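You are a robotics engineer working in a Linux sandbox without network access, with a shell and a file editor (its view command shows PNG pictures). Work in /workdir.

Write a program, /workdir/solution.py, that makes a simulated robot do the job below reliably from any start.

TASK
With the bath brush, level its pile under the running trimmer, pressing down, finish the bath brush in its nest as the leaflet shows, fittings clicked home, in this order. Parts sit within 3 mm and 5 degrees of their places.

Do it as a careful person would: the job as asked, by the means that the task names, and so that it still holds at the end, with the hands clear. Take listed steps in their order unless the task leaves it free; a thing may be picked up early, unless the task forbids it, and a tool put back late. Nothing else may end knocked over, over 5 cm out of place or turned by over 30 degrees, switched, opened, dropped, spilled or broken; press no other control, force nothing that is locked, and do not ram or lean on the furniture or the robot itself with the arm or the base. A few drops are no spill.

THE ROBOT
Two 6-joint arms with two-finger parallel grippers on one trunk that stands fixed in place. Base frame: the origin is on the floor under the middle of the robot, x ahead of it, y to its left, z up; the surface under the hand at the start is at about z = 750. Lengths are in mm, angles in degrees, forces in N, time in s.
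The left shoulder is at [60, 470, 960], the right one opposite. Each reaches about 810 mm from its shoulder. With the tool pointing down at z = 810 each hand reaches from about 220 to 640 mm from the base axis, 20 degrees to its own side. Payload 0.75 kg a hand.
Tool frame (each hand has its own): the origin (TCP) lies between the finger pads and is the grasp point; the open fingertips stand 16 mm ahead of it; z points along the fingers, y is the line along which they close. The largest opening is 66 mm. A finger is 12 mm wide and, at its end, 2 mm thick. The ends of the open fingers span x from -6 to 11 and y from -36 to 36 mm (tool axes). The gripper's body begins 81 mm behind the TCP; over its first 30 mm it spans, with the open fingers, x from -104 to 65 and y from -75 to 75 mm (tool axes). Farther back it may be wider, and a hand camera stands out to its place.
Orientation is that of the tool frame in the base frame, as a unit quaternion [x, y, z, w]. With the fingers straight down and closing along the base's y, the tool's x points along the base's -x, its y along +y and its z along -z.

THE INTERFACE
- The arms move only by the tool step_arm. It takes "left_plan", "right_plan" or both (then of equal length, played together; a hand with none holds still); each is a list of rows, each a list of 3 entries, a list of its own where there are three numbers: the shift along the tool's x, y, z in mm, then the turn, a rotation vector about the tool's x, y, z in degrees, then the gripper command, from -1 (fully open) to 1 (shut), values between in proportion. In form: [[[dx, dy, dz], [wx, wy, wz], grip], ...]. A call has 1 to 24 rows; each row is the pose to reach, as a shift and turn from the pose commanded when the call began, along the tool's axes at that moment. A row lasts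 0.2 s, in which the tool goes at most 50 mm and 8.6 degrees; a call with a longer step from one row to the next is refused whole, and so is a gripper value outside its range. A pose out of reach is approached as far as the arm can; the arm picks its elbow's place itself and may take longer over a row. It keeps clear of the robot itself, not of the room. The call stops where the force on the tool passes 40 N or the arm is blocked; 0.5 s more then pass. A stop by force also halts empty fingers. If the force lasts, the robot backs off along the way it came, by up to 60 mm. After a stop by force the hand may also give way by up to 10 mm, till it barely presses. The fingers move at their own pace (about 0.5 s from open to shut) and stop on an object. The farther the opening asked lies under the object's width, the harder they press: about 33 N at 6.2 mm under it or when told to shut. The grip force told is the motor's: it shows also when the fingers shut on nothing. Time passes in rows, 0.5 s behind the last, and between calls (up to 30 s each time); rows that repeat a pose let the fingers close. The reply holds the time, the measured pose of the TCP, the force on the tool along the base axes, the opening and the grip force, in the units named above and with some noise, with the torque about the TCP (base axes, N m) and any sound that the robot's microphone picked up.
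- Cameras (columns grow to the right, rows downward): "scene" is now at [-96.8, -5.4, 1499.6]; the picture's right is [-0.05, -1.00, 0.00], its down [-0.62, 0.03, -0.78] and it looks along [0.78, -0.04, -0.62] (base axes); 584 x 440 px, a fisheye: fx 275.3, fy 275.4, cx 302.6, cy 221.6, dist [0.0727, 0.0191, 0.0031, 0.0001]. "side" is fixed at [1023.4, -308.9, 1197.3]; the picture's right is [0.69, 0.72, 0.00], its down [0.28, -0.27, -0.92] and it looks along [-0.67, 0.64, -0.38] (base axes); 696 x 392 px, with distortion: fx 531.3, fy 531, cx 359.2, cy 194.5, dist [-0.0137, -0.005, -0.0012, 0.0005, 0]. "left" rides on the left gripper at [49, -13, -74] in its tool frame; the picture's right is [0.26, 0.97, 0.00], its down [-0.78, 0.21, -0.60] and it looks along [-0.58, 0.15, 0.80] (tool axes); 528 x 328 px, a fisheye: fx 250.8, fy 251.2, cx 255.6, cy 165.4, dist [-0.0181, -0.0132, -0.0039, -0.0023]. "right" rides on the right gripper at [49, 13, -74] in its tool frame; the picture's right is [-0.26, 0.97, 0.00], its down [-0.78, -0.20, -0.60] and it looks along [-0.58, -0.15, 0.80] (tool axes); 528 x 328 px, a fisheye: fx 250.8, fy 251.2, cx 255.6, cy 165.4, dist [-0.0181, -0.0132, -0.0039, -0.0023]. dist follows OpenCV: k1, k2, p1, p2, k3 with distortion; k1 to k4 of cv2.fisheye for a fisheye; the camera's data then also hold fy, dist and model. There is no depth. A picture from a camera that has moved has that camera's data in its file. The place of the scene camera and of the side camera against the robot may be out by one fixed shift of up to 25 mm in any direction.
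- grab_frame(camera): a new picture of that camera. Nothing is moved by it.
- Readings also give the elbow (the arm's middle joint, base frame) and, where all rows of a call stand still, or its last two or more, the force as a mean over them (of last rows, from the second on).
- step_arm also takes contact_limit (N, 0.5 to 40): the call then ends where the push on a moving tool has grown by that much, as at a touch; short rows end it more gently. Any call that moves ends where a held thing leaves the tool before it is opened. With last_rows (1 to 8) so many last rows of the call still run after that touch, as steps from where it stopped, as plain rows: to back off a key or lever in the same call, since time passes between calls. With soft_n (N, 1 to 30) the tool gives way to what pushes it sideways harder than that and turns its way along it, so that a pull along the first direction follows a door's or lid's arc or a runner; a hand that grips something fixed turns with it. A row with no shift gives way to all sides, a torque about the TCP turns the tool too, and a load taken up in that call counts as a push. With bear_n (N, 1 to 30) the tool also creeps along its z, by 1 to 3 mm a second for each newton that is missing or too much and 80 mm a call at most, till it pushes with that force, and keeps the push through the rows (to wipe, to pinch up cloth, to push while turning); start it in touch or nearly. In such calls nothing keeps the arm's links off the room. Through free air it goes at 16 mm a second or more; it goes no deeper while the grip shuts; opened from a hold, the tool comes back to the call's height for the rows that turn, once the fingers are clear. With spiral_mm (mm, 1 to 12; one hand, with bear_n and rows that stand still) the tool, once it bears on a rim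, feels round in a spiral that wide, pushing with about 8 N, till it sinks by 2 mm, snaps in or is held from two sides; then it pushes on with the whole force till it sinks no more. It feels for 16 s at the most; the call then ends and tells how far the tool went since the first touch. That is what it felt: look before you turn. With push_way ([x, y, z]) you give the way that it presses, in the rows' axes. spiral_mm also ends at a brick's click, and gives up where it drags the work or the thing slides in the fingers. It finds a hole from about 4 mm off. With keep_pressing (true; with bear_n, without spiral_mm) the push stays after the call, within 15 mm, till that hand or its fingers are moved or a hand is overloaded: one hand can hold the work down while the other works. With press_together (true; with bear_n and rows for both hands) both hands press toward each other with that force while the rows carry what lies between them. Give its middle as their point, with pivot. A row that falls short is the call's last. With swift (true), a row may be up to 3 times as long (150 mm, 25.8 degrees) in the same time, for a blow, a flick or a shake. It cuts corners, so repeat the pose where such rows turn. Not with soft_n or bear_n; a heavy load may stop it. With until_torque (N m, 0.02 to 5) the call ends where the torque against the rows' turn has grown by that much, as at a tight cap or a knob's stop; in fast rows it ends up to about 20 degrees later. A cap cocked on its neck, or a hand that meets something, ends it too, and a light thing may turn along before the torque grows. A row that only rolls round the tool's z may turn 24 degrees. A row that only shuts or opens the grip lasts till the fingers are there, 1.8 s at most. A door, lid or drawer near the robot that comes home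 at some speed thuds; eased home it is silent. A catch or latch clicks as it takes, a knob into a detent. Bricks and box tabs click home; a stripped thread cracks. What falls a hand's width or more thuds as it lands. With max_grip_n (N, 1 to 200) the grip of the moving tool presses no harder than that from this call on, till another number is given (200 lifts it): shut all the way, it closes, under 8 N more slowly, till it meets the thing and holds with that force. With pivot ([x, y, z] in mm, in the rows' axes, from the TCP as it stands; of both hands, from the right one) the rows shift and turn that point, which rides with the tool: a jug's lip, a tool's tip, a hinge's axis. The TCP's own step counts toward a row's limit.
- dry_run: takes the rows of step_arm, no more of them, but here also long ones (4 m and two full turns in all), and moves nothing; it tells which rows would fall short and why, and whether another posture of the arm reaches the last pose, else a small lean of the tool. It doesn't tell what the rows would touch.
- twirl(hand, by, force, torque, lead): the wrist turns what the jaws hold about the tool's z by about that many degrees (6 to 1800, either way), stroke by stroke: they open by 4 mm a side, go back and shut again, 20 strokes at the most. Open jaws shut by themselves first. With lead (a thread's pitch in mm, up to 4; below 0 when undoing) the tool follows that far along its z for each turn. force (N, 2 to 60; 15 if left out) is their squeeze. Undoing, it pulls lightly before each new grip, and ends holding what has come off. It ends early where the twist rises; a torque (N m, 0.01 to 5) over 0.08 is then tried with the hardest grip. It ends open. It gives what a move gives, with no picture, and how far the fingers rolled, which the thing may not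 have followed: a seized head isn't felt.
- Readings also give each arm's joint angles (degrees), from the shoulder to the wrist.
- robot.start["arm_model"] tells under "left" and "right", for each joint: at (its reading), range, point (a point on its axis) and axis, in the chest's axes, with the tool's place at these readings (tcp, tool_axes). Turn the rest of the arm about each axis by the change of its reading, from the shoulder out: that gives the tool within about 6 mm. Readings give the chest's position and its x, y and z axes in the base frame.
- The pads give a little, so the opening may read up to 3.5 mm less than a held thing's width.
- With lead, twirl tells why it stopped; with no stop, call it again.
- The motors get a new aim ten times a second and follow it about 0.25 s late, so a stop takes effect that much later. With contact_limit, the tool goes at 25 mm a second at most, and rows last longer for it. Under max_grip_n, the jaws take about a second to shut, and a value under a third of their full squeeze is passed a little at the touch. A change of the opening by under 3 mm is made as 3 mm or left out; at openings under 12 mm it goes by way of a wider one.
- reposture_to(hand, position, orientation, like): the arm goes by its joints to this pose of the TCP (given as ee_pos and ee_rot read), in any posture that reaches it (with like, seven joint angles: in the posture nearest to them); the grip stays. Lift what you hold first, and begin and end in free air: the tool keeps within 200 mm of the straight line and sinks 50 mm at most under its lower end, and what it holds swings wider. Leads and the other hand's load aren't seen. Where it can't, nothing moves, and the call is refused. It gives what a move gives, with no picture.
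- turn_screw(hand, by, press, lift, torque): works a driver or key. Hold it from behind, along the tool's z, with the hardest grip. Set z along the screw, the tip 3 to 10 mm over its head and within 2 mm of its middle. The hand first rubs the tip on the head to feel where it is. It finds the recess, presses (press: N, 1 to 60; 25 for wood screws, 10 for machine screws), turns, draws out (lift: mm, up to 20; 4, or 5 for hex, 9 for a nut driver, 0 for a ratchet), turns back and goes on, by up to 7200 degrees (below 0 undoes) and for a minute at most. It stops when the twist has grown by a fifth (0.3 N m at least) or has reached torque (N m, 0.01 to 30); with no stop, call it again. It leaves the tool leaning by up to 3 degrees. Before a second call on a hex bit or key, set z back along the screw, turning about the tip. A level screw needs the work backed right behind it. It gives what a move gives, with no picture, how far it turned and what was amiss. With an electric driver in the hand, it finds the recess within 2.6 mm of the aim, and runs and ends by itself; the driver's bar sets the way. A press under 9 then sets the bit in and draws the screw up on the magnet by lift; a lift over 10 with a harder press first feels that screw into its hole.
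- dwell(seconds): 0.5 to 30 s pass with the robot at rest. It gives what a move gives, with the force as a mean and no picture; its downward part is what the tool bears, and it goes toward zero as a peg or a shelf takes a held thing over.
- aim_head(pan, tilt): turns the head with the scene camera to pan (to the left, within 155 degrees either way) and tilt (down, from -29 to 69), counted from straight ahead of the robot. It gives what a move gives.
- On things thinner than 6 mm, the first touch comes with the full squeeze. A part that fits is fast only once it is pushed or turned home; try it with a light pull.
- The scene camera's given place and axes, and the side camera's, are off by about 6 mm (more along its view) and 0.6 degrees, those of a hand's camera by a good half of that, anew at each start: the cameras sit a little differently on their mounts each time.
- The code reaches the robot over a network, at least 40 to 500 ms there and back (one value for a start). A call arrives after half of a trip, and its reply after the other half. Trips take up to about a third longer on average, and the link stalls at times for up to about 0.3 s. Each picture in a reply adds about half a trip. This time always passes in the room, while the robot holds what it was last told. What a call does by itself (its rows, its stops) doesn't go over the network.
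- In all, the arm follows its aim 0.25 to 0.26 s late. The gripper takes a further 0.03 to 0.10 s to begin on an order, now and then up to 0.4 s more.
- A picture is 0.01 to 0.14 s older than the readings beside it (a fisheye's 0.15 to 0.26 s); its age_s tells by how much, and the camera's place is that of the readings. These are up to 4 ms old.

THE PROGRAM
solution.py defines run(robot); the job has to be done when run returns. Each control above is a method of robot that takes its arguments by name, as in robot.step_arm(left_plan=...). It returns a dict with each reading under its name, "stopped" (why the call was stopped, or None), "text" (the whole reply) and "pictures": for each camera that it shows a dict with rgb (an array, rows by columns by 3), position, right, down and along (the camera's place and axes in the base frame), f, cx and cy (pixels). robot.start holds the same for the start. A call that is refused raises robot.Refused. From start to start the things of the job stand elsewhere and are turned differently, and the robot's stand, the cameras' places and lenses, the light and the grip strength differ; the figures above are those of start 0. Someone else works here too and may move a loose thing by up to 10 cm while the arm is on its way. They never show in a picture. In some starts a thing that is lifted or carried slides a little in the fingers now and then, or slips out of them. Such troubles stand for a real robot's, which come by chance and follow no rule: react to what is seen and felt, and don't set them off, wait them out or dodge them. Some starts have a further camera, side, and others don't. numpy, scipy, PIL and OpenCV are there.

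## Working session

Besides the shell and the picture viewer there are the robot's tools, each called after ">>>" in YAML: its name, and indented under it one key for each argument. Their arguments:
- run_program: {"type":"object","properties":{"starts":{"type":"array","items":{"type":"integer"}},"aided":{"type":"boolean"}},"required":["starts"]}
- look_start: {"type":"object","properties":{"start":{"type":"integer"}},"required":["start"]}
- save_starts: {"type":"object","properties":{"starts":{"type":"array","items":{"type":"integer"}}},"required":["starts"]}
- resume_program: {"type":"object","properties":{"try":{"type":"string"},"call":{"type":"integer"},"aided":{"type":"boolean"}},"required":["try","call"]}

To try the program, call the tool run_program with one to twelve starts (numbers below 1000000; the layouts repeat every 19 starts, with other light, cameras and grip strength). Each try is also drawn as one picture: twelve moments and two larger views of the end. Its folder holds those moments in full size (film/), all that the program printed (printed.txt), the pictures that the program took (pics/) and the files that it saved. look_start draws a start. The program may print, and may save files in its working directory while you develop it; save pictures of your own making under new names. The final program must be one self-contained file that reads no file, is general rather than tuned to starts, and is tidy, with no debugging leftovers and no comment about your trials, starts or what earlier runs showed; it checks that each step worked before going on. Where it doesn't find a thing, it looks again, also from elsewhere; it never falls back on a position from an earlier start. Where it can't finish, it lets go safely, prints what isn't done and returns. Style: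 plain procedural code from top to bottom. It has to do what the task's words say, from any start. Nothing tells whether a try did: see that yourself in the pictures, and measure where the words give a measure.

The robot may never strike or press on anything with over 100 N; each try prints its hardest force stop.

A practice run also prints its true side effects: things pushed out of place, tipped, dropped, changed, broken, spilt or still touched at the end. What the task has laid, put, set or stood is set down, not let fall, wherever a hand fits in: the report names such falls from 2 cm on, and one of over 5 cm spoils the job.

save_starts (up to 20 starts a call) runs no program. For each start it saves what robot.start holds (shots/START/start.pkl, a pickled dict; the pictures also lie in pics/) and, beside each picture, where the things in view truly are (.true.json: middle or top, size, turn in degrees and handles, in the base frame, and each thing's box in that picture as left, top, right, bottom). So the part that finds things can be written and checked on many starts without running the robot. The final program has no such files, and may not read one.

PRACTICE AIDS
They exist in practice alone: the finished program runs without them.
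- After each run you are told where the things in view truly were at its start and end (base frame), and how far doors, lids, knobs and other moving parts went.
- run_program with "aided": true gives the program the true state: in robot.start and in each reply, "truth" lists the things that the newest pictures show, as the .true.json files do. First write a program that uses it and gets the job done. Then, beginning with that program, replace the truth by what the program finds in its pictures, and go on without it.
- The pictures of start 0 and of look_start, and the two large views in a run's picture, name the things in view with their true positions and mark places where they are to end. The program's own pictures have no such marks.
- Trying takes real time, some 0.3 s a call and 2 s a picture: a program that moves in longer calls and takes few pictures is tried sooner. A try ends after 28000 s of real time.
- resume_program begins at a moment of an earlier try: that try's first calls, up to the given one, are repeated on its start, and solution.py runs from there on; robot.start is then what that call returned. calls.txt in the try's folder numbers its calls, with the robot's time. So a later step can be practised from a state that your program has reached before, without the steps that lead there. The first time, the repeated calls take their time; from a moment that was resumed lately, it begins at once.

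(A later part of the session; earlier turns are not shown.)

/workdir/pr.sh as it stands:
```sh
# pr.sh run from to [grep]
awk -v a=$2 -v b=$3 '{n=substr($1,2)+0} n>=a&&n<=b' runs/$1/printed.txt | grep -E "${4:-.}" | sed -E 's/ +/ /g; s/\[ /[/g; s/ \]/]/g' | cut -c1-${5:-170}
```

>>> run_program:
  starts: [228,231,233,234,235,236,237,238,239,240,242,245]
  aided: true

```text
start 228: the program ran to its end; ended at 584 s after 301 calls; force stops 0; side effects: bath eyelet is still touched; picture: runs/043_start228/film.png
truly, at the start (base frame, mm): bath brush middle [465.0, 252.0, 789.0], turned -89.0 degrees; work board middle [414.0, 163.0, 762.0], turned -89.0 degrees; wooden grip middle [362.0, 18.0, 771.0], turned -89.0 degrees; brass rivet middle [431.0, 69.0, 780.0], turned -89.0 degrees; brass rivet middle [432.0, 19.0, 780.0], turned -89.0 degrees; brass rivet middle [432.0, -31.0, 780.0], turned -89.0 degrees; red thumb pad middle [486.0, 70.0, 776.0], turned -89.0 degrees; steel eyelet middle [487.0, 20.0, 777.0], turned -89.0 degrees; white hanging loop middle [487.0, -31.0, 784.0], turned -89.0 degrees; rough brush middle [646.0, 331.0, 911.0], turned 60.0 degrees; fibre wad middle [583.0, 38.0, 754.0]; rough brush middle [644.0, 330.0, 865.0], turned 10.0 degrees; rough brush middle [598.0, 205.0, 773.0], turned 0.0 degrees; fibre wad middle [593.0, 87.0, 754.0]; matted fibre clump middle [631.0, 11.0, 757.0], turned -90.0 degrees; rough brush middle [642.0, 329.0, 819.0], turned -40.0 degrees
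truly, at the end (base frame, mm): bath brush middle [357.0, 252.0, 789.0], turned -89.0 degrees; work board middle [414.0, 164.0, 762.0], turned -89.0 degrees; wooden grip middle [361.0, 18.0, 771.0], turned -89.0 degrees; brass rivet middle [430.0, 69.0, 780.0], turned -89.0 degrees; brass rivet middle [431.0, 19.0, 780.0], turned -89.0 degrees; brass rivet middle [432.0, -31.0, 780.0], turned -89.0 degrees; red thumb pad middle [485.0, 70.0, 776.0], turned -89.0 degrees; steel eyelet middle [360.0, 147.0, 808.0], turned -84.0 degrees; white hanging loop middle [487.0, -31.0, 784.0], turned -89.0 degrees; fibre wad middle [593.0, 87.0, 754.0]; rough brush middle [598.0, 205.0, 773.0], turned 0.0 degrees; fibre wad middle [583.0, 38.0, 754.0]; fibre wad middle [631.0, 128.0, 755.0]; matted fibre clump middle [630.0, 67.0, 761.0], turned -90.0 degrees; matted fibre clump middle [631.0, 11.0, 757.0], turned -90.0 degrees; matted fibre clump middle [651.0, 59.0, 763.0], turned -90.0 degrees
truly, parts that move: clamp screw turns from 0 (shut) to 180 (open) degrees: 180 at the start, 180 to 180 on the way, 180 at the end; trimmer head slides from -6 (shut) to 10 (open) mm: -0 at the start, -0 to -0 on the way, -0 at the end; sanding drum turns from 0 (shut) to 360 (open) degrees: 378499 at the start, 378499 to 525091 on the way, 525091 at the end

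start 231: the program ran to its end; ended at 134 s after 84 calls; force stops 0; side effects: bath brush is still touched; picture: runs/043_start231/film.png
truly, at the start (base frame, mm): bath brush middle [403.0, 164.0, 789.0], turned -89.0 degrees; work board middle [352.0, 76.0, 762.0], turned -89.0 degrees; wooden grip middle [300.0, -70.0, 771.0], turned -89.0 degrees; brass rivet middle [369.0, -19.0, 780.0], turned -89.0 degrees; brass rivet middle [370.0, -69.0, 780.0], turned -89.0 degrees; brass rivet middle [371.0, -119.0, 780.0], turned -89.0 degrees; red thumb pad middle [424.0, -18.0, 776.0], turned -89.0 degrees; steel eyelet middle [425.0, -68.0, 777.0], turned -89.0 degrees; white hanging loop middle [426.0, -119.0, 784.0], turned -89.0 degrees; rough brush middle [596.0, 231.0, 911.0], turned 60.0 degrees; fibre wad middle [533.0, -62.0, 754.0]; rough brush middle [594.0, 230.0, 865.0], turned 10.0 degrees; fibre wad middle [593.0, -136.0, 756.0]; fibre wad middle [603.0, -181.0, 757.0]; matted fibre clump middle [581.0, -89.0, 757.0], turned -90.0 degrees; fibre wad middle [543.0, -13.0, 754.0]
truly, at the end (base frame, mm): bath brush middle [815.0, 108.0, 1013.0], turned 139.0 degrees; work board middle [352.0, 76.0, 762.0], turned -89.0 degrees; wooden grip middle [300.0, -70.0, 771.0], turned -89.0 degrees; brass rivet middle [369.0, -19.0, 780.0], turned -89.0 degrees; brass rivet middle [370.0, -69.0, 780.0], turned -89.0 degrees; brass rivet middle [371.0, -119.0, 780.0], turned -89.0 degrees; red thumb pad middle [424.0, -18.0, 776.0], turned -89.0 degrees; steel eyelet middle [425.0, -68.0, 777.0], turned -89.0 degrees; white hanging loop middle [426.0, -119.0, 784.0], turned -89.0 degrees; clamp screw middle [722.0, 263.0,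 1052.0], turned to 180.0 degrees (shut 0.0, open 180.0); dark fibre wad middle [803.0, 23.0, 1001.0]; rough brush middle [596.0, 231.0, 911.0], turned 60.0 degrees; trimmer head middle [893.0, 201.0, 1062.0], slid to -0.0 (shut -6.0, open 10.0); sanding drum middle [885.0, 107.0, 1044.0], turned to 407904.0 degrees (shut 0.0, open 360.0); rough brush middle [594.0, 230.0, 865.0], turned 10.0 degrees; dark fibre wad middle [930.0, 103.0, 1000.0]
truly, parts that move: clamp screw turns from 0 (shut) to 180 (open) degrees: 180 at the start, 180 to 180 on the way, 180 at the end; trimmer head slides from -6 (shut) to 10 (open) mm: -0 at the start, -0 to -0 on the way, -0 at the end; sanding drum turns from 0 (shut) to 360 (open) degrees: 348893 at the start, 348893 to 407904 on the way, 407904 at the end

start 233: the program ran to its end; ended at 153 s after 88 calls; force stops 1, the hardest at 40 N; side effects: bath brush is still touched; bath leaflet is still touched; picture: runs/043_start233/film.png
truly, at the start (base frame, mm): bath brush middle [447.0, 31.0, 789.0], turned -89.0 degrees; work board middle [397.0, -58.0, 762.0], turned -89.0 degrees; wooden grip middle [345.0, -204.0, 771.0], turned -89.0 degrees; brass rivet middle [414.0, -152.0, 780.0], turned -89.0 degrees; brass rivet middle [415.0, -202.0, 780.0], turned -89.0 degrees; brass rivet middle [416.0, -252.0, 780.0], turned -89.0 degrees; red thumb pad middle [469.0, -151.0, 776.0], turned -89.0 degrees; steel eyelet middle [470.0, -201.0, 777.0], turned -89.0 degrees; white hanging loop middle [471.0, -252.0, 784.0], turned -89.0 degrees; rough brush middle [646.0, 131.0, 911.0], turned 60.0 degrees; rough brush middle [644.0, 130.0, 865.0], turned 10.0 degrees; rough brush middle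 [602.0, 8.0, 773.0], turned 2.0 degrees; rough brush middle [642.0, 129.0, 819.0], turned -40.0 degrees; fibre wad middle [583.0, -162.0, 754.0]; fibre wad middle [653.0, -281.0, 757.0]; fibre wad middle [643.0, -236.0, 756.0]
truly, at the end (base frame, mm): bath brush middle [855.0, 29.0, 1013.0], turned 145.0 degrees; work board middle [397.0, -58.0, 762.0], turned -89.0 degrees; wooden grip middle [345.0, -204.0, 771.0], turned -89.0 degrees; brass rivet middle [414.0, -152.0, 780.0], turned -89.0 degrees; brass rivet middle [415.0, -202.0, 780.0], turned -89.0 degrees; brass rivet middle [416.0, -252.0, 780.0], turned -89.0 degrees; red thumb pad middle [469.0, -151.0, 776.0], turned -89.0 degrees; steel eyelet middle [470.0, -201.0, 777.0], turned -89.0 degrees; white hanging loop middle [471.0, -252.0, 784.0], turned -89.0 degrees; clamp screw middle [772.0, 163.0, 1052.0], turned to 180.0 degrees (shut 0.0, open 180.0); rough brush middle [646.0, 131.0, 911.0], turned 60.0 degrees; rough brush middle [644.0, 130.0, 865.0], turned 10.0 degrees; trimmer head middle [943.0, 101.0, 1062.0], slid to -0.0 (shut -6.0, open 10.0); sanding drum middle [935.0, 7.0, 1044.0], turned to 460578.7 degrees (shut 0.0, open 360.0); dark fibre wad middle [966.0, 37.0, 1001.0]; rough brush middle [642.0, 129.0, 819.0], turned -40.0 degrees
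truly, parts that move: clamp screw turns from 0 (shut) to 180 (open) degrees: 180 at the start, 180 to 180 on the way, 180 at the end; trimmer head slides from -6 (shut) to 10 (open) mm: -0 at the start, -0 to -0 on the way, -0 at the end; sanding drum turns from 0 (shut) to 360 (open) degrees: 445315 at the start, 445315 to 460579 on the way, 460579 at the end

start 234: the program ran to its end; ended at 487 s after 262 calls; force stops 0; side effects: bath eyelet is still touched; picture: runs/043_start234/film.png
truly, at the start (base frame, mm): bath brush middle [445.0, 157.0, 789.0], turned -89.0 degrees; work board middle [394.0, 68.0, 762.0], turned -89.0 degrees; wooden grip middle [341.0, -77.0, 771.0], turned -89.0 degrees; brass rivet middle [410.0, -26.0, 780.0], turned -89.0 degrees; brass rivet middle [411.0, -76.0, 780.0], turned -89.0 degrees; brass rivet middle [411.0, -126.0, 780.0], turned -89.0 degrees; red thumb pad middle [465.0, -26.0, 776.0], turned -89.0 degrees; steel eyelet middle [466.0, -76.0, 777.0], turned -89.0 degrees; white hanging loop middle [466.0, -126.0, 784.0], turned -89.0 degrees; rough brush middle [646.0, 231.0, 911.0], turned 60.0 degrees; rough brush middle [644.0, 230.0, 865.0], turned 10.0 degrees; fibre wad middle [583.0, -62.0, 754.0]; rough brush middle [598.0, 105.0, 773.0], turned 0.0 degrees; fibre wad middle [593.0, -13.0, 754.0]; rough brush middle [642.0, 229.0, 819.0], turned -40.0 degrees; matted fibre clump middle [631.0, -89.0, 757.0], turned -90.0 degrees
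truly, at the end (base frame, mm): bath brush middle [338.0, 157.0, 789.0], turned -89.0 degrees; work board middle [394.0, 68.0, 762.0], turned -89.0 degrees; wooden grip middle [341.0, -77.0, 771.0], turned -89.0 degrees; brass rivet middle [410.0, -27.0, 780.0], turned -89.0 degrees; brass rivet middle [411.0, -77.0, 780.0], turned -89.0 degrees; brass rivet middle [411.0, -127.0, 780.0], turned -89.0 degrees; red thumb pad middle [465.0, -26.0, 776.0], turned -89.0 degrees; steel eyelet middle [345.0, 48.0, 806.0], turned -85.0 degrees; white hanging loop middle [466.0, -126.0, 784.0], turned -89.0 degrees; rough brush middle [598.0, 105.0, 773.0], turned 0.0 degrees; fibre wad middle [593.0, -13.0, 754.0]; fibre wad middle [583.0, -62.0, 754.0]; matted fibre clump middle [630.0, -33.0, 761.0], turned -90.0 degrees; matted fibre clump middle [631.0, -89.0, 757.0], turned -90.0 degrees; matted fibre clump middle [651.0, -41.0, 763.0], turned -90.0 degrees; matted fibre clump middle [664.0, 4.0, 767.0], turned -90.0 degrees
truly, parts that move: clamp screw turns from 0 (shut) to 180 (open) degrees: 180 at the start, 180 to 180 on the way, 180 at the end; trimmer head slides from -6 (shut) to 10 (open) mm: -0 at the start, -0 to -0 on the way, -0 at the end; sanding drum turns from 0 (shut) to 360 (open) degrees: 362832 at the start, 362832 to 412512 on the way, 412512 at the end

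start 235: the program ran to its end; ended at 177 s after 106 calls; force stops 0; side effects: none; picture: runs/043_start235/film.png
truly, at the start (base frame, mm): bath brush middle [453.0, 113.0, 789.0], turned -92.0 degrees; work board middle [398.0, 27.0, 762.0], turned -92.0 degrees; wooden grip middle [339.0, -117.0, 771.0], turned -92.0 degrees; brass rivet middle [410.0, -69.0, 780.0], turned -92.0 degrees; brass rivet middle [409.0, -119.0, 780.0], turned -92.0 degrees; brass rivet middle [407.0, -169.0, 780.0], turned -92.0 degrees; red thumb pad middle [465.0, -71.0, 776.0], turned -92.0 degrees; steel eyelet middle [464.0, -121.0, 777.0], turned -92.0 degrees; white hanging loop middle [462.0, -171.0, 784.0], turned -92.0 degrees; rough brush middle [646.0, 181.0, 911.0], turned 60.0 degrees; rough brush middle [644.0, 180.0, 865.0], turned 10.0 degrees; fibre wad middle [583.0, -112.0, 754.0]; rough brush middle [583.0, 55.0, 773.0], turned 3.0 degrees; rough brush middle [642.0, 179.0, 819.0], turned -40.0 degrees; fibre wad middle [593.0, -63.0, 754.0]; matted fibre clump middle [631.0, -139.0, 757.0], turned -90.0 degrees
truly, at the end (base frame, mm): bath brush middle [734.0, 142.0, 1013.0], turned 153.0 degrees; work board middle [398.0, 27.0, 762.0], turned -92.0 degrees; wooden grip middle [339.0, -117.0, 771.0], turned -92.0 degrees; brass rivet middle [410.0, -69.0, 780.0], turned -92.0 degrees; brass rivet middle [409.0, -119.0, 780.0], turned -92.0 degrees; brass rivet middle [407.0, -169.0, 780.0], turned -92.0 degrees; red thumb pad middle [465.0, -71.0, 776.0], turned -92.0 degrees; steel eyelet middle [464.0, -121.0, 777.0], turned -92.0 degrees; white hanging loop middle [462.0, -171.0, 784.0], turned -92.0 degrees; clamp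 screw middle [772.0, 213.0, 1052.0], turned to 180.0 degrees (shut 0.0, open 180.0); rough brush middle [646.0, 181.0, 911.0], turned 60.0 degrees; rough brush middle [644.0, 180.0, 865.0], turned 10.0 degrees; rough brush middle [642.0, 179.0, 819.0], turned -40.0 degrees; dark fibre wad middle [928.0, 155.0, 1000.0]; trimmer head middle [943.0, 151.0, 1062.0], slid to -0.0 (shut -6.0, open 10.0); trimmed brush middle [637.0, 366.0, 869.0], turned 21.0 degrees
truly, parts that move: clamp screw turns from 0 (shut) to 180 (open) degrees: 180 at the start, 180 to 180 on the way, 180 at the end; trimmer head slides from -6 (shut) to 10 (open) mm: -0 at the start, -0 to -0 on the way, -0 at the end; sanding drum turns from 0 (shut) to 360 (open) degrees: 397622 at the start, 397622 to 450499 on the way, 450499 at the end

start 236: the program ran to its end; ended at 159 s after 82 calls; force stops 1, the hardest at 40 N; side effects: bath brush is still touched; picture: runs/043_start236/film.png
truly, at the start (base frame, mm): bath brush middle [402.0, 135.0, 789.0], turned -88.0 degrees; work board middle [354.0, 45.0, 762.0], turned -88.0 degrees; wooden grip middle [304.0, -102.0, 771.0], turned -88.0 degrees; brass rivet middle [372.0, -50.0, 780.0], turned -88.0 degrees; brass rivet middle [374.0, -100.0, 780.0], turned -88.0 degrees; brass rivet middle [376.0, -150.0, 780.0], turned -88.0 degrees; red thumb pad middle [427.0, -48.0, 776.0], turned -88.0 degrees; steel eyelet middle [429.0, -98.0, 777.0], turned -88.0 degrees; white hanging loop middle [431.0, -148.0, 784.0], turned -88.0 degrees; rough brush middle [596.0, 231.0, 911.0], turned 60.0 degrees; rough brush middle [594.0, 230.0, 865.0], turned 10.0 degrees; rough brush middle [571.0, 104.0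, 773.0], turned 1.0 degrees; rough brush middle [592.0, 229.0, 819.0], turned -40.0 degrees; fibre wad middle [543.0, -13.0, 754.0]; fibre wad middle [533.0, -62.0, 754.0]; rough brush middle [589.0, 228.0, 773.0], turned -90.0 degrees
truly, at the end (base frame, mm): bath brush middle [804.0, 137.0, 1013.0], turned 149.0 degrees; work board middle [354.0, 45.0, 762.0], turned -88.0 degrees; wooden grip middle [304.0, -102.0, 771.0], turned -88.0 degrees; brass rivet middle [372.0, -50.0, 780.0], turned -88.0 degrees; brass rivet middle [374.0, -100.0, 780.0], turned -88.0 degrees; brass rivet middle [376.0, -150.0, 780.0], turned -88.0 degrees; red thumb pad middle [427.0, -48.0, 776.0], turned -88.0 degrees; steel eyelet middle [429.0, -98.0, 777.0], turned -88.0 degrees; white hanging loop middle [431.0, -148.0, 784.0], turned -88.0 degrees; clamp screw middle [722.0, 263.0, 1052.0], turned to 180.0 degrees (shut 0.0, open 180.0); dark fibre wad middle [860.0, 164.0, 1000.0]; dark fibre wad middle [789.0, 29.0, 1001.0]; rough brush middle [596.0, 231.0, 911.0], turned 60.0 degrees; trimmer head middle [893.0, 201.0, 1062.0], slid to -0.0 (shut -6.0, open 10.0); rough brush middle [594.0, 230.0, 865.0], turned 10.0 degrees; sanding drum middle [885.0, 107.0, 1044.0], turned to 480335.4 degrees (shut 0.0, open 360.0)
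truly, parts that move: clamp screw turns from 0 (shut) to 180 (open) degrees: 180 at the start, 180 to 180 on the way, 180 at the end; trimmer head slides from -6 (shut) to 10 (open) mm: -0 at the start, -0 to -0 on the way, -0 at the end; sanding drum turns from 0 (shut) to 360 (open) degrees: 465792 at the start, 465792 to 480335 on the way, 480335 at the end

start 237: the program ran to its end; ended at 126 s after 82 calls; force stops 0; side effects: none; picture: runs/043_start237/film.png
truly, at the start (base frame, mm): bath brush middle [371.0, 226.0, 789.0], turned -91.0 degrees; work board middle [318.0, 139.0, 762.0], turned -91.0 degrees; wooden grip middle [261.0, -5.0, 771.0], turned -91.0 degrees; brass rivet middle [332.0, 44.0, 780.0], turned -91.0 degrees; brass rivet middle [331.0, -6.0, 780.0], turned -91.0 degrees; brass rivet middle [330.0, -56.0, 780.0], turned -91.0 degrees; red thumb pad middle [387.0, 43.0, 776.0], turned -91.0 degrees; steel eyelet middle [386.0, -7.0, 777.0], turned -91.0 degrees; white hanging loop middle [385.0, -58.0, 784.0], turned -91.0 degrees; rough brush middle [546.0, 281.0, 911.0], turned 60.0 degrees; rough brush middle [544.0, 280.0, 865.0], turned 10.0 degrees; fibre wad middle [483.0, -12.0, 754.0]; fibre wad middle [493.0, 37.0, 754.0]; rough brush middle [542.0, 279.0, 819.0], turned -40.0 degrees; matted fibre clump middle [531.0, -39.0, 757.0], turned -90.0 degrees; matted fibre clump middle [530.0, 17.0, 761.0], turned -90.0 degrees
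truly, at the end (base frame, mm): bath brush middle [767.0, 151.0, 1013.0], turned 133.0 degrees; work board middle [318.0, 139.0, 762.0], turned -91.0 degrees; wooden grip middle [261.0, -5.0, 771.0], turned -91.0 degrees; brass rivet middle [332.0, 44.0, 780.0], turned -91.0 degrees; brass rivet middle [331.0, -6.0, 780.0], turned -91.0 degrees; brass rivet middle [330.0, -56.0, 780.0], turned -91.0 degrees; steel eyelet middle [386.0, -7.0, 777.0], turned -91.0 degrees; white hanging loop middle [385.0, -58.0, 784.0], turned -91.0 degrees; clamp screw middle [672.0, 313.0, 1052.0], turned to 180.0 degrees (shut 0.0, open 180.0); dark fibre wad middle [749.0, 72.0, 1001.0]; rough brush middle [546.0, 281.0, 911.0], turned 60.0 degrees; dark fibre wad middle [811.0, 199.0, 1000.0]; rough brush middle [544.0, 280.0, 865.0], turned 10.0 degrees; trimmer head middle [843.0, 251.0, 1062.0], slid to -0.0 (shut -6.0, open 10.0); sanding drum middle [835.0, 157.0, 1044.0], turned to 384835.0 degrees (shut 0.0, open 360.0); rough brush middle [542.0, 279.0, 819.0], turned -40.0 degrees
truly, parts that move: clamp screw turns from 0 (shut) to 180 (open) degrees: 180 at the start, 180 to 180 on the way, 180 at the end; trimmer head slides from -6 (shut) to 10 (open) mm: -0 at the start, -0 to -0 on the way, -0 at the end; sanding drum turns from 0 (shut) to 360 (open) degrees: 336595 at the start, 336595 to 384835 on the way, 384835 at the end

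start 238: the program ran to its end; ended at 147 s after 85 calls; force stops 0; side effects: none; picture: runs/043_start238/film.png
truly, at the start (base frame, mm): bath brush middle [444.0, 102.0, 789.0], turned -89.0 degrees; work board middle [394.0, 13.0, 762.0], turned -89.0 degrees; wooden grip middle [340.0, -133.0, 771.0], turned -89.0 degrees; brass rivet middle [410.0, -82.0, 780.0], turned -89.0 degrees; brass rivet middle [410.0, -132.0, 780.0], turned -89.0 degrees; brass rivet middle [411.0, -182.0, 780.0], turned -89.0 degrees; red thumb pad middle [465.0, -81.0, 776.0], turned -89.0 degrees; steel eyelet middle [465.0, -131.0, 777.0], turned -89.0 degrees; white hanging loop middle [466.0, -181.0, 784.0], turned -89.0 degrees; fibre wad middle [583.0, -112.0, 754.0]; fibre wad middle [593.0, -63.0, 754.0]; matted fibre clump middle [631.0, -139.0, 757.0], turned -90.0 degrees; fibre wad middle [643.0, -186.0, 756.0]; matted fibre clump middle [630.0, -83.0, 761.0], turned -90.0 degrees; fibre wad middle [653.0, -231.0, 757.0]; rough brush middle [646.0, 181.0, 911.0], turned 60.0 degrees
truly, at the end (base frame, mm): bath brush middle [869.0, 64.0, 1013.0], turned 131.0 degrees; work board middle [394.0, 13.0, 762.0], turned -89.0 degrees; wooden grip middle [340.0, -133.0, 771.0], turned -89.0 degrees; brass rivet middle [410.0, -82.0, 780.0], turned -89.0 degrees; brass rivet middle [410.0, -132.0, 780.0], turned -89.0 degrees; brass rivet middle [411.0, -182.0, 780.0], turned -89.0 degrees; red thumb pad middle [465.0, -81.0, 776.0], turned -89.0 degrees; steel eyelet middle [465.0, -131.0, 777.0], turned -89.0 degrees; white hanging loop middle [466.0, -181.0, 784.0], turned -89.0 degrees; clamp screw middle [772.0, 213.0, 1052.0],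 turned to 180.0 degrees (shut 0.0, open 180.0); dark fibre wad middle [895.0, 113.0, 1000.0]; rough brush middle [646.0, 181.0, 911.0], turned 60.0 degrees; rough brush middle [644.0, 180.0, 865.0], turned 10.0 degrees; trimmer head middle [943.0, 151.0, 1062.0], slid to -0.0 (shut -6.0, open 10.0); sanding drum middle [935.0, 56.0, 1044.0], turned to 445862.2 degrees (shut 0.0, open 360.0); rough brush middle [642.0, 179.0, 819.0], turned -40.0 degrees
truly, parts that move: clamp screw turns from 0 (shut) to 180 (open) degrees: 180 at the start, 180 to 180 on the way, 180 at the end; trimmer head slides from -6 (shut) to 10 (open) mm: -0 at the start, -0 to -0 on the way, -0 at the end; sanding drum turns from 0 (shut) to 360 (open) degrees: 430742 at the start, 430742 to 445862 on the way, 445862 at the end

start 239: the program ran to its end; ended at 117 s after 81 calls; force stops 0; side effects: none; picture: runs/043_start239/film.png
truly, at the start (base frame, mm): bath brush middle [460.0, 183.0, 789.0], turned -93.0 degrees; work board middle [404.0, 98.0, 762.0], turned -93.0 degrees; wooden grip middle [341.0, -44.0, 771.0], turned -93.0 degrees; brass rivet middle [414.0, 2.0, 780.0], turned -93.0 degrees; brass rivet middle [411.0, -48.0, 780.0], turned -93.0 degrees; brass rivet middle [408.0, -98.0, 780.0], turned -93.0 degrees; red thumb pad middle [469.0, -1.0, 776.0], turned -93.0 degrees; steel eyelet middle [466.0, -51.0, 777.0], turned -93.0 degrees; white hanging loop middle [463.0, -101.0, 784.0], turned -93.0 degrees; fibre wad middle [583.0, -12.0, 754.0]; rough brush middle [646.0, 281.0, 911.0], turned 60.0 degrees; fibre wad middle [593.0, 37.0, 754.0]; rough brush middle [585.0, 158.0, 773.0], turned -3.0 degrees; matted fibre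 clump middle [631.0, -39.0, 757.0], turned -90.0 degrees; rough brush middle [644.0, 280.0, 865.0], turned 10.0 degrees; matted fibre clump middle [630.0, 17.0, 761.0], turned -90.0 degrees
truly, at the end (base frame, mm): bath brush middle [858.0, 138.0, 1013.0], turned 138.0 degrees; work board middle [404.0, 98.0, 762.0], turned -93.0 degrees; wooden grip middle [341.0, -44.0, 771.0], turned -93.0 degrees; brass rivet middle [414.0, 2.0, 780.0], turned -93.0 degrees; brass rivet middle [411.0, -48.0, 780.0], turned -93.0 degrees; brass rivet middle [408.0, -98.0, 780.0], turned -93.0 degrees; red thumb pad middle [469.0, -1.0, 776.0], turned -93.0 degrees; steel eyelet middle [466.0, -51.0, 777.0], turned -93.0 degrees; white hanging loop middle [463.0, -101.0, 784.0], turned -93.0 degrees; rough brush middle [646.0, 281.0, 911.0], turned 60.0 degrees; dark fibre wad middle [921.0, 201.0, 1000.0]; rough brush middle [644.0, 280.0, 865.0], turned 10.0 degrees; sanding drum middle [935.0, 157.0, 1044.0], turned to 358943.8 degrees (shut 0.0, open 360.0); trimmer head middle [943.0, 251.0, 1062.0], slid to -0.0 (shut -6.0, open 10.0); rough brush middle [642.0, 279.0, 819.0], turned -40.0 degrees; fibre wad middle [713.0, 131.0, 779.0]
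truly, parts that move: clamp screw turns from 0 (shut) to 180 (open) degrees: 180 at the start, 180 to 180 on the way, 180 at the end; trimmer head slides from -6 (shut) to 10 (open) mm: -0 at the start, -0 to -0 on the way, -0 at the end; sanding drum turns from 0 (shut) to 360 (open) degrees: 349584 at the start, 349584 to 358944 on the way, 358944 at the end

start 240: the program ran to its end; ended at 177 s after 107 calls; force stops 0; side effects: none; picture: runs/043_start240/film.png
truly, at the start (base frame, mm): bath brush middle [399.0, 119.0, 789.0], turned -91.0 degrees; work board middle [346.0, 32.0, 762.0], turned -91.0 degrees; wooden grip middle [288.0, -112.0, 771.0], turned -91.0 degrees; brass rivet middle [359.0, -63.0, 780.0], turned -91.0 degrees; brass rivet middle [358.0, -113.0, 780.0], turned -91.0 degrees; brass rivet middle [357.0, -163.0, 780.0], turned -91.0 degrees; red thumb pad middle [414.0, -64.0, 776.0], turned -91.0 degrees; steel eyelet middle [413.0, -114.0, 777.0], turned -91.0 degrees; white hanging loop middle [412.0, -164.0, 784.0], turned -91.0 degrees; fibre wad middle [533.0, -62.0, 754.0]; fibre wad middle [603.0, -181.0, 757.0]; fibre wad middle [593.0, -136.0, 756.0]; matted fibre clump middle [581.0, -89.0, 757.0], turned -90.0 degrees; matted fibre clump middle [645.0, -197.0, 766.0], turned -90.0 degrees; matted fibre clump middle [650.0, -248.0, 773.0], turned -90.0 degrees; fibre wad middle [543.0, -13.0, 754.0]
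truly, at the end (base frame, mm): bath brush middle [686.0, 189.0, 1013.0], turned 155.0 degrees; work board middle [346.0, 32.0, 762.0], turned -91.0 degrees; wooden grip middle [288.0, -112.0, 771.0], turned -91.0 degrees; brass rivet middle [359.0, -63.0, 780.0], turned -91.0 degrees; brass rivet middle [358.0, -113.0, 780.0], turned -91.0 degrees; brass rivet middle [357.0, -163.0, 780.0], turned -91.0 degrees; red thumb pad middle [414.0, -64.0, 776.0], turned -91.0 degrees; steel eyelet middle [413.0, -114.0, 777.0], turned -91.0 degrees; white hanging loop middle [412.0, -164.0, 784.0], turned -91.0 degrees; clamp screw middle [722.0, 263.0, 1052.0], turned to 180.0 degrees (shut 0.0, open 180.0); rough brush middle [596.0, 231.0, 911.0], turned 60.0 degrees; dark fibre wad middle [704.0, 67.0, 1001.0]; rough brush middle [594.0, 230.0, 865.0], turned 10.0 degrees; rough brush middle [592.0, 229.0, 819.0], turned -40.0 degrees; trimmer head middle [893.0, 201.0, 1062.0], slid to -0.0 (shut -6.0, open 10.0); sanding drum middle [885.0, 107.0, 1044.0], turned to 530275.4 degrees (shut 0.0, open 360.0)
truly, parts that move: clamp screw turns from 0 (shut) to 180 (open) degrees: 180 at the start, 180 to 180 on the way, 180 at the end; trimmer head slides from -6 (shut) to 10 (open) mm: -0 at the start, -0 to -0 on the way, -0 at the end; sanding drum turns from 0 (shut) to 360 (open) degrees: 363840 at the start, 363840 to 530275 on the way, 530275 at the end

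start 242: the program ran to its end; ended at 123 s after 82 calls; force stops 1, the hardest at 40 N; side effects: bath brush is still touched; picture: runs/043_start242/film.png
truly, at the start (base frame, mm): bath brush middle [416.0, 61.0, 789.0], turned -88.0 degrees; work board middle [366.0, -29.0, 762.0], turned -88.0 degrees; wooden grip middle [315.0, -175.0, 771.0], turned -88.0 degrees; brass rivet middle [384.0, -123.0, 780.0], turned -88.0 degrees; brass rivet middle [385.0, -173.0, 780.0], turned -88.0 degrees; brass rivet middle [387.0, -223.0, 780.0], turned -88.0 degrees; red thumb pad middle [439.0, -122.0, 776.0], turned -88.0 degrees; steel eyelet middle [440.0, -172.0, 777.0], turned -88.0 degrees; white hanging loop middle [442.0, -222.0, 784.0], turned -88.0 degrees; rough brush middle [596.0, 181.0, 911.0], turned 60.0 degrees; rough brush middle [594.0, 180.0, 865.0], turned 10.0 degrees; rough brush middle [556.0, 57.0, 773.0], turned -2.0 degrees; fibre wad middle [603.0, -231.0, 757.0]; matted fibre clump middle [650.0, -298.0, 773.0], turned -90.0 degrees; fibre wad middle [593.0, -186.0, 756.0]; rough brush middle [592.0, 179.0, 819.0], turned -40.0 degrees
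truly, at the end (base frame, mm): bath brush middle [806.0, 77.0, 1013.0], turned 147.0 degrees; work board middle [366.0, -29.0, 762.0], turned -88.0 degrees; wooden grip middle [315.0, -175.0, 771.0], turned -88.0 degrees; brass rivet middle [384.0, -123.0, 780.0], turned -88.0 degrees; brass rivet middle [385.0, -173.0, 780.0], turned -88.0 degrees; brass rivet middle [387.0, -223.0, 780.0], turned -88.0 degrees; red thumb pad middle [439.0, -122.0, 776.0], turned -88.0 degrees; steel eyelet middle [440.0, -172.0, 777.0], turned -88.0 degrees; white hanging loop middle [442.0, -222.0, 784.0], turned -88.0 degrees; clamp screw middle [722.0, 213.0, 1052.0], turned to 180.0 degrees (shut 0.0, open 180.0); dark fibre wad middle [866.0, 134.0, 1000.0]; rough brush middle [596.0, 181.0, 911.0], turned 60.0 degrees; dark fibre wad middle [899.0, 93.0, 1001.0]; trimmer head middle [893.0, 151.0, 1062.0], slid to -0.0 (shut -6.0, open 10.0); sanding drum middle [885.0, 57.0, 1044.0], turned to 374898.8 degrees (shut 0.0, open 360.0); rough brush middle [594.0, 180.0, 865.0], turned 10.0 degrees
truly, parts that move: clamp screw turns from 0 (shut) to 180 (open) degrees: 180 at the start, 180 to 180 on the way, 180 at the end; trimmer head slides from -6 (shut) to 10 (open) mm: -0 at the start, -0 to -0 on the way, -0 at the end; sanding drum turns from 0 (shut) to 360 (open) degrees: 367613 at the start, 367613 to 374899 on the way, 374899 at the end

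start 245: the program ran to its end; ended at 119 s after 77 calls; force stops 1, the hardest at 40 N; side effects: none; picture: runs/043_start245/film.png
truly, at the start (base frame, mm): bath brush middle [292.0, -142.0, 789.0], turned 90.0 degrees; work board middle [344.0, -54.0, 762.0], turned 90.0 degrees; wooden grip middle [399.0, 91.0, 771.0], turned 90.0 degrees; brass rivet middle [329.0, 41.0, 780.0], turned 90.0 degrees; brass rivet middle [329.0, 91.0, 780.0], turned 90.0 degrees; brass rivet middle [330.0, 141.0, 780.0], turned 90.0 degrees; red thumb pad middle [274.0, 42.0, 776.0], turned 90.0 degrees; steel eyelet middle [274.0, 92.0, 777.0], turned 90.0 degrees; white hanging loop middle [275.0, 142.0, 784.0], turned 90.0 degrees; rough brush middle [596.0, 131.0, 911.0], turned 60.0 degrees; fibre wad middle [533.0, -162.0, 754.0]; rough brush middle [594.0, 130.0, 865.0], turned 10.0 degrees; fibre wad middle [543.0, -113.0, 754.0]; trimmed brush middle [587.0, 316.0, 869.0], turned 21.0 degrees; matted fibre clump middle [580.0, -133.0, 761.0], turned -90.0 degrees; rough brush middle [592.0, 129.0, 819.0], turned -40.0 degrees
truly, at the end (base frame, mm): bath brush middle [654.0, 219.0, 870.0], turned 125.0 degrees; work board middle [344.0, -54.0, 762.0], turned 90.0 degrees; wooden grip middle [399.0, 91.0, 771.0], turned 90.0 degrees; brass rivet middle [329.0, 41.0, 780.0], turned 90.0 degrees; brass rivet middle [329.0, 91.0, 780.0], turned 90.0 degrees; brass rivet middle [330.0, 141.0, 780.0], turned 90.0 degrees; red thumb pad middle [274.0, 42.0, 776.0], turned 90.0 degrees; steel eyelet middle [274.0, 92.0, 777.0], turned 90.0 degrees; white hanging loop middle [275.0, 142.0, 784.0], turned 90.0 degrees; clamp screw middle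 [722.0, 163.0, 1052.0], turned to 180.0 degrees (shut 0.0, open 180.0); rough brush middle [593.0, 132.0, 911.0], turned 60.0 degrees; dark fibre wad middle [783.0, 35.0, 1001.0]; rough brush middle [594.0, 130.0, 865.0], turned 10.0 degrees; rough brush middle [592.0, 129.0, 819.0], turned -40.0 degrees; trimmer head middle [893.0, 101.0, 1062.0], slid to -0.0 (shut -6.0, open 10.0); sanding drum middle [885.0, 7.0, 1044.0], turned to 362400.2 degrees (shut 0.0, open 360.0)
truly, parts that move: clamp screw turns from 0 (shut) to 180 (open) degrees: 180 at the start, 180 to 180 on the way, 180 at the end; trimmer head slides from -6 (shut) to 10 (open) mm: -0 at the start, -0 to -0 on the way, -0 at the end; sanding drum turns from 0 (shut) to 360 (open) degrees: 358282 at the start, 358282 to 362400 on the way, 362400 at the end
```

```bash
cd /workdir; for s in 228 234; do grep -E "PECK|SKIP" runs/043_start$s/printed.txt | sed -E 's/ +/ /g; s/\[ /[/g; s/ \]/]/g; s/yaw [-0-9.]+ //g' | cut -d' ' -f4- ; done; for s in 231 233 235 236 237 238 239 240 242 245; do echo == $s $(grep -E "^(Lost|Trouble|[a-z_.]*(Lost|Trouble|Error))" runs/043_start$s/printed.txt | cut -c1-80) $(grep -E "line [0-9]+, in" runs/043_start$s/printed.txt | awk '{print $NF}' | grep -v "^g$" | tr '\n' ' '); done
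```

```text
(20, 90, 0, 1.5) 4.8 4 [-0.1 -0.6 -4.6 -0.6 0.2] [358 147 791] tilt 0 | 11.5 [0.5 0.4] [360 146 784] tilt 1 [-0.8 0.5 -0.3]
(20, 90, 15, 1) 5.8 3 [-0.4 -0.3 -5.8 1.7 -1.6] [358 147 790] tilt 4 | 13.2 [1.6 -1.3] [358 146 783] tilt 2 [-0.5 0.7 -0.4]
(20, 0, 15, 0.7) 5.0 5 [-0.9 -0.5 -5.4 3.7 -2.6] [357 148 791] tilt 11 | 11.4 [2.7 -2.] [359 147 785] tilt 5 [-1.2 0.8 -0.3]
(20, 180, 15, 0.7) 4.5 1 [0.2 0.4 -4.7 -0.8 1.2] [359 147 792] tilt 3 | 13.1 [0.2 -0.7] [358 148 783] tilt 1 [-0.9 0.4 -0.2]
(0, 0, 15, 1.2) 5.2 3 [-0.3 -0. -5.4 3.5 -2.5] [358 148 791] tilt 7 | 12.7 [3.3 -2.4] [360 145 784] tilt 3 [-1. 0.5 -0.2]
(20, 90, 0, 1.5) 5.1 3 [0.6 0.4 -5.1 1.5 -1.3] [358 146 792] tilt 1 | 13.2 [1.9 -1.] [358 146 784] tilt 2 [-0.4 1.2 -0.6]
(20, 90, 15, 1) 4.6 2 [-0.4 -0.6 -4.4 0.8 -0.5] [358 147 792] tilt 3 | 12.3 [1.4 -1.4] [358 145 784] tilt 2 [-0.7 1. -0.5]
(20, 0, 15, 0.7) 4.9 1 [-0.9 -0.2 -5.1 0.5 -0.3] [358 148 792] tilt 3 | 12.2 [0.9 -0.9] [358 147 785] tilt 2 [-1.2 0.7 -0.4]
(20, 180, 15, 0.7) 5.2 1 [1. 0.8 -5.9 0.9 -0.3] [358 147 791] tilt 3 | 11.8 [1.8 -1.] [358 147 785] tilt 3 [-1. 0.5 -0.3]
(0, 0, 15, 1.2) 0.8 9 [4.5 -4.3 -0.5 0.6 -1.3] [354 142 795] tilt 1 | 0.5 [0.6 -1.3] [-1. 0.8 -0.3]
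(20, 90, 0, 1.5) 6.3 2 [-0.2 0. -6.6 0.5 -0.3] [359 146 789] tilt 1 | 13.1 [2.5 -2.3] [358 145 783] tilt 0 [0.6 0.8 -0.2]
(20, -90, 15, 1) 4.7 2 [0.3 0.7 -5.9 1.7 -1.2] [358 146 791] tilt 1 | 12.7 [0.4 -0.9] [358 146 784] tilt 2 [0. 0.7 -0.3]
(20, 0, 15, 0.7) 5.8 2 [-0.4 -0.3 -6.3 0.6 -0.5] [358 147 790] tilt 2 | 12.0 [0.6 -0.5] [358 147 784] tilt 1 [-1. 0.5 -0.3]
(20, 180, 15, 0.7) 4.9 2 [-0.2 -0.1 -5.2 0.8 -1.1] [358 147 791] tilt 1 | 12.4 [1.1 -1.6] [358 146 783] tilt 1 [-0.3 0.2 -0.2]
(0, 0, 15, 1.2) 5.3 1 [0.4 -0.5 -6. -0.6 0.2] [358 147 790] tilt 4 | 11.6 [0.5 -1.2] [358 147 784] tilt 3 [-0.6 0.5 -0.1]
(20, 90, 0, 1.5) 9.7 2 [3. 0.4 -10.6 0.8 1.3] [339 49 786] tilt 1 | 14.3 [-0.4 0.2] [340 51 782] tilt 2 [-0.6 0.2 -0.2]
(20, 90, 15, 1) 7.5 -2 [1.2 -0.1 -8.1 0.6 1.4] [338 49 788] tilt 0 | 11.4 [0.6 1.2] [340 51 785] tilt 1 [1.3 0.3 -0.3]
(20, 0, 15, 0.7) 6.3 -2 [-0.2 -0.1 -6.9 1.6 3.1] [339 48 789] tilt 4 | 1.8 [1.1 3.1] [341 53 795] tilt 1 [2.2 0.3 -0.2]
20 180 822.6326822817091
(0, 0, 15, 1.2) 2.5 7 [0.1 0.8 -2.3 -2.4 -4.] [340 50 795] tilt 7 | 5.5 [-4.6 -8.6] [340 51 792] tilt 13 [1.7 0.1 -0.]
(20, -90, 0, 1.5) 5.5 3 [-0.8 0.9 -5.7 2.1 3.9] [338 48 790] tilt 3 | 11.0 [1. 1.2] [339 49 785] tilt 1 [2.4 0.6 -0.4]
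(20, -90, 15, 1) 5.6 -5 [-1. 0.5 -6. 1.5 4.3] [338 48 790] tilt 4 | 12.9 [1.3 3.4] [339 49 783] tilt 3 [2.6 0.7 -0.4]
(20, 0, 15, 0.7) 8.9 2 [-0.7 0.3 -9.4 1.9 4.1] [338 48 787] tilt 5 | 14.7 [1.2 2.5] [338 48 781] tilt 1 [3. 0.7 -0.4]
20 180 787.4568134995104
(0, 0, 15, 1.2) 0.5 6 [1.3 7.2 -0.8 0.1 1.] [346 47 795] tilt 0 | 0.8 [0.1 1.] [3. 0.8 -0.4]
(20, 90, 0, 1.5) 0.7 8 [10.4 14.8 -0.8 -1.1 -3.4] [353 41 796] tilt 4 | 0.8 [-1.1 -3.4] [1. 0.3 -0.2]
(20, 90, 15, 1) 9.1 4 [1.2 0.2 -9.7 0.1 0.6] [338 49 787] tilt 1 | 12.0 [0.2 0.7] [339 51 785] tilt 1 [0.8 -0.2 -0.1]
(20, 0, 15, 0.7) 10.6 1 [-0.6 0.1 -10.9 1.4 3.] [338 48 785] tilt 3 | 14.6 [0.7 2.] [340 49 781] tilt 1 [2.7 0.2 -0.2]
20 180 803.7165949985086
(0, 0, 15, 1.2) 0.6 5 [1.2 4.7 -0.7 -1.3 -1.7] [344 47 796] tilt 4 | 0.7 [-1.3 -1.7] [3.1 0.2 -0.2]
== 231 run trial level_pile watch
== 233 run trial level_pile slide
== 235 run trial from_trimmer take spot
== 236 run trial level_pile slide
== 237 run trial level_pile slide
== 238 run trial level_pile slide
== 239 run trial level_pile slide
== 240 run trial from_trimmer take spot
== 242 run trial level_pile slide
== 245 run trial level_pile to_trimmer set_down let_go let_go spot
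```

```bash
cd /workdir; bash pr.sh 043_start231 58 90 . 175
```

```text
[58 89s] look l l-1.00 l+0.72 bh0.79 tr0.43 held [115.8 -0.2 7.8 56.7 0.7 170.4]
[58 89s] > aim brush [-114.5 47.9 1.5 0.5 0.4 154.2] TRUE [699 181 1015] yaw 156.0 tilt 0 est-true [-5.3 3.9 0.4]
[59 91s] drive l [660 201 999] miss [0. -2.2 0.4] F [-14 4 -4] w 33.8 q [23 39 48 5 56 -1] push [0. 0. -0.5]
[60 91s] look l l-1.00 l+0.48 bh0.80 tr0.47 held [115.8 -0.3 7.8 56.8 0.7 170.4]
[61 93s] jaws (50,) {} 49.8 0.0 moved [0.7 1.6 2.1]
[62 94s] drive l [660 201 1026] miss [0.1 -0.1 -0.4] F [-15 5 -5] w 49.8 q [23 40 41 5 62 -1]
[63 94s] look l l-1.00 l+0.55 bh0.77 tr0.51 
[63 94s] > let_go brush [-112.3 46.3 0. 0.1 -0. 154.] TRUE [700 180 1013] yaw 156.0 tilt 0 est-true [-4.1 3.9 0.6]
[63 94s] > set_down [-112.3 46.3 0. 0.1 -0. 154.] TRUE [700 180 1013] yaw 156.0 tilt 0 est-true [-4.1 3.9 0.6]
[63 94s] > plan_stroke 183.0 80 [50. 40. -2. -12. -12. -4. 10. 24.] 157.0
[64 99s] drive l [600 227 1026] miss [0.3 0.1 -1.1] F [7 -5 -2] w 55.8 q [23 14 109 3 -25 0]
[65 99s] look l l-0.97 l+0.59 bh0.86 tr0.37 
[66 101s] drive l [600 228 1007] miss [0.2 0.7 0.3] F [1 -2 3] w 55.8 q [23 16 111 3 -28 1]
[67 101s] look l l-0.97 l+0.32 bh0.50 tr0.42 
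[68 102s] drive l [600 229 1002] miss [0.3 1.6 0.] F [0 1 3] w 55.8 q [23 17 111 4 -29 1]
[69 104s] jaws (0,) {} 33.6 23.2 moved [0. 0.1 0.]
[70 104s] look l l-0.87 l+1.00 bh0.53 tr0.43 held [183.2 -0.4 13.8 -115.3 -0.4 -138.]
[70 104s] > take left brush in hand [183.2 -0.4 13.8 -115.3 -0.4 -138.] w 33.6 TRUE [701 181 1013] yaw 156.0 tilt 0 est-true [-4.2 4. 0.7]
[72 112s] drive r [701 -10 1039] miss [0.5 -0.4 -2.7] F [-12 -8 1] w 66.0 q [35 54 46 11 -11 -162]
[73 112s] look r r-0.73 r+0.93 bh0.51 tr0.51 
[74 114s] drive l [605 221 1002] miss [-0.6 -0.7 -0.] F [-7 4 0] w 33.6 q [23 18 110 4 -29 0] push [0.2 -0.2 -0.5]
[75 116s] drive l [609 186 1002] miss [-0.3 -1.7 0.1] F [-7 3 0] w 33.6 q [26 21 105 4 -27 1] push [0. -0.3 -0.5]
[76 120s] drive l [657 176 1003] miss [0.7 -0.7 0.3] F [-9 2 0] w 33.6 q [25 28 92 3 -22 1] push [0.3 -0.1 -0.5]
[76 120s] > slide [-60. -12.] [-59.6 -14. 1.1 -1.1 0.2 151.6] [-9 2 0] TRUE [756 124 1013] yaw 153.0 tilt 0 est-true [-3.9 4.1 0.5]
[77 120s] look r r-0.66 r+0.64 bh0.23 tr0.52 
[78 120s] look l l-0.87 l+0.56 r-0.14 r+0.61 bh0.74 tr0.46 held [183.1 -0.4 13.6 -115.5 -0.3 -137.7]
[79 122s] drive l [658 176 1002] miss [1.1 -0. -0.3] F [3 -1 6] w 33.6 q [25 28 92 3 -22 1] push [0. 0. -3.9]
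[80 125s] drive l [688 168 1002] miss [-1.9 -6.3 -0.5] F [-9 2 4] w 33.8 q [24 34 82 2 -17 3] push [0.8 -0. -3.9]
[81 128s] drive l [714 173 999] miss [-4.1 -6.6 -3.7] F [-15 4 10] w 34.8 q [23 38 75 3 -13 1] push [1.4 0.2 -8.]
[82 130s] drive l [725 174 998] miss [-8.6 -16.9 -4.2] F [-15 0 7] w 36.4 q [22 40 72 0 -11 3] push [1.1 0.8 -8.]
[83 132s] drive l [735 180 998] miss [-11. -21.9 -4.7] F [-25 7 11] w 37.8 q [22 41 69 3 -9 0] push [1. 0.9 -8.]
[84 134s] drive l [736 180 998] miss [-10.5 -21.6 -4.5] F [-24 9 10] w 38.0 q [22 41 68 3 -9 1] push [0. 0. -8.]
[84 134s] > slide [37. 24.] [22.6 -3.6 -11.1 1.9 -1.3 154.6] [-24 9 10] TRUE [815 108 1013] yaw 139.0 tilt 1 est-true [18.2 29. -8.5]
```

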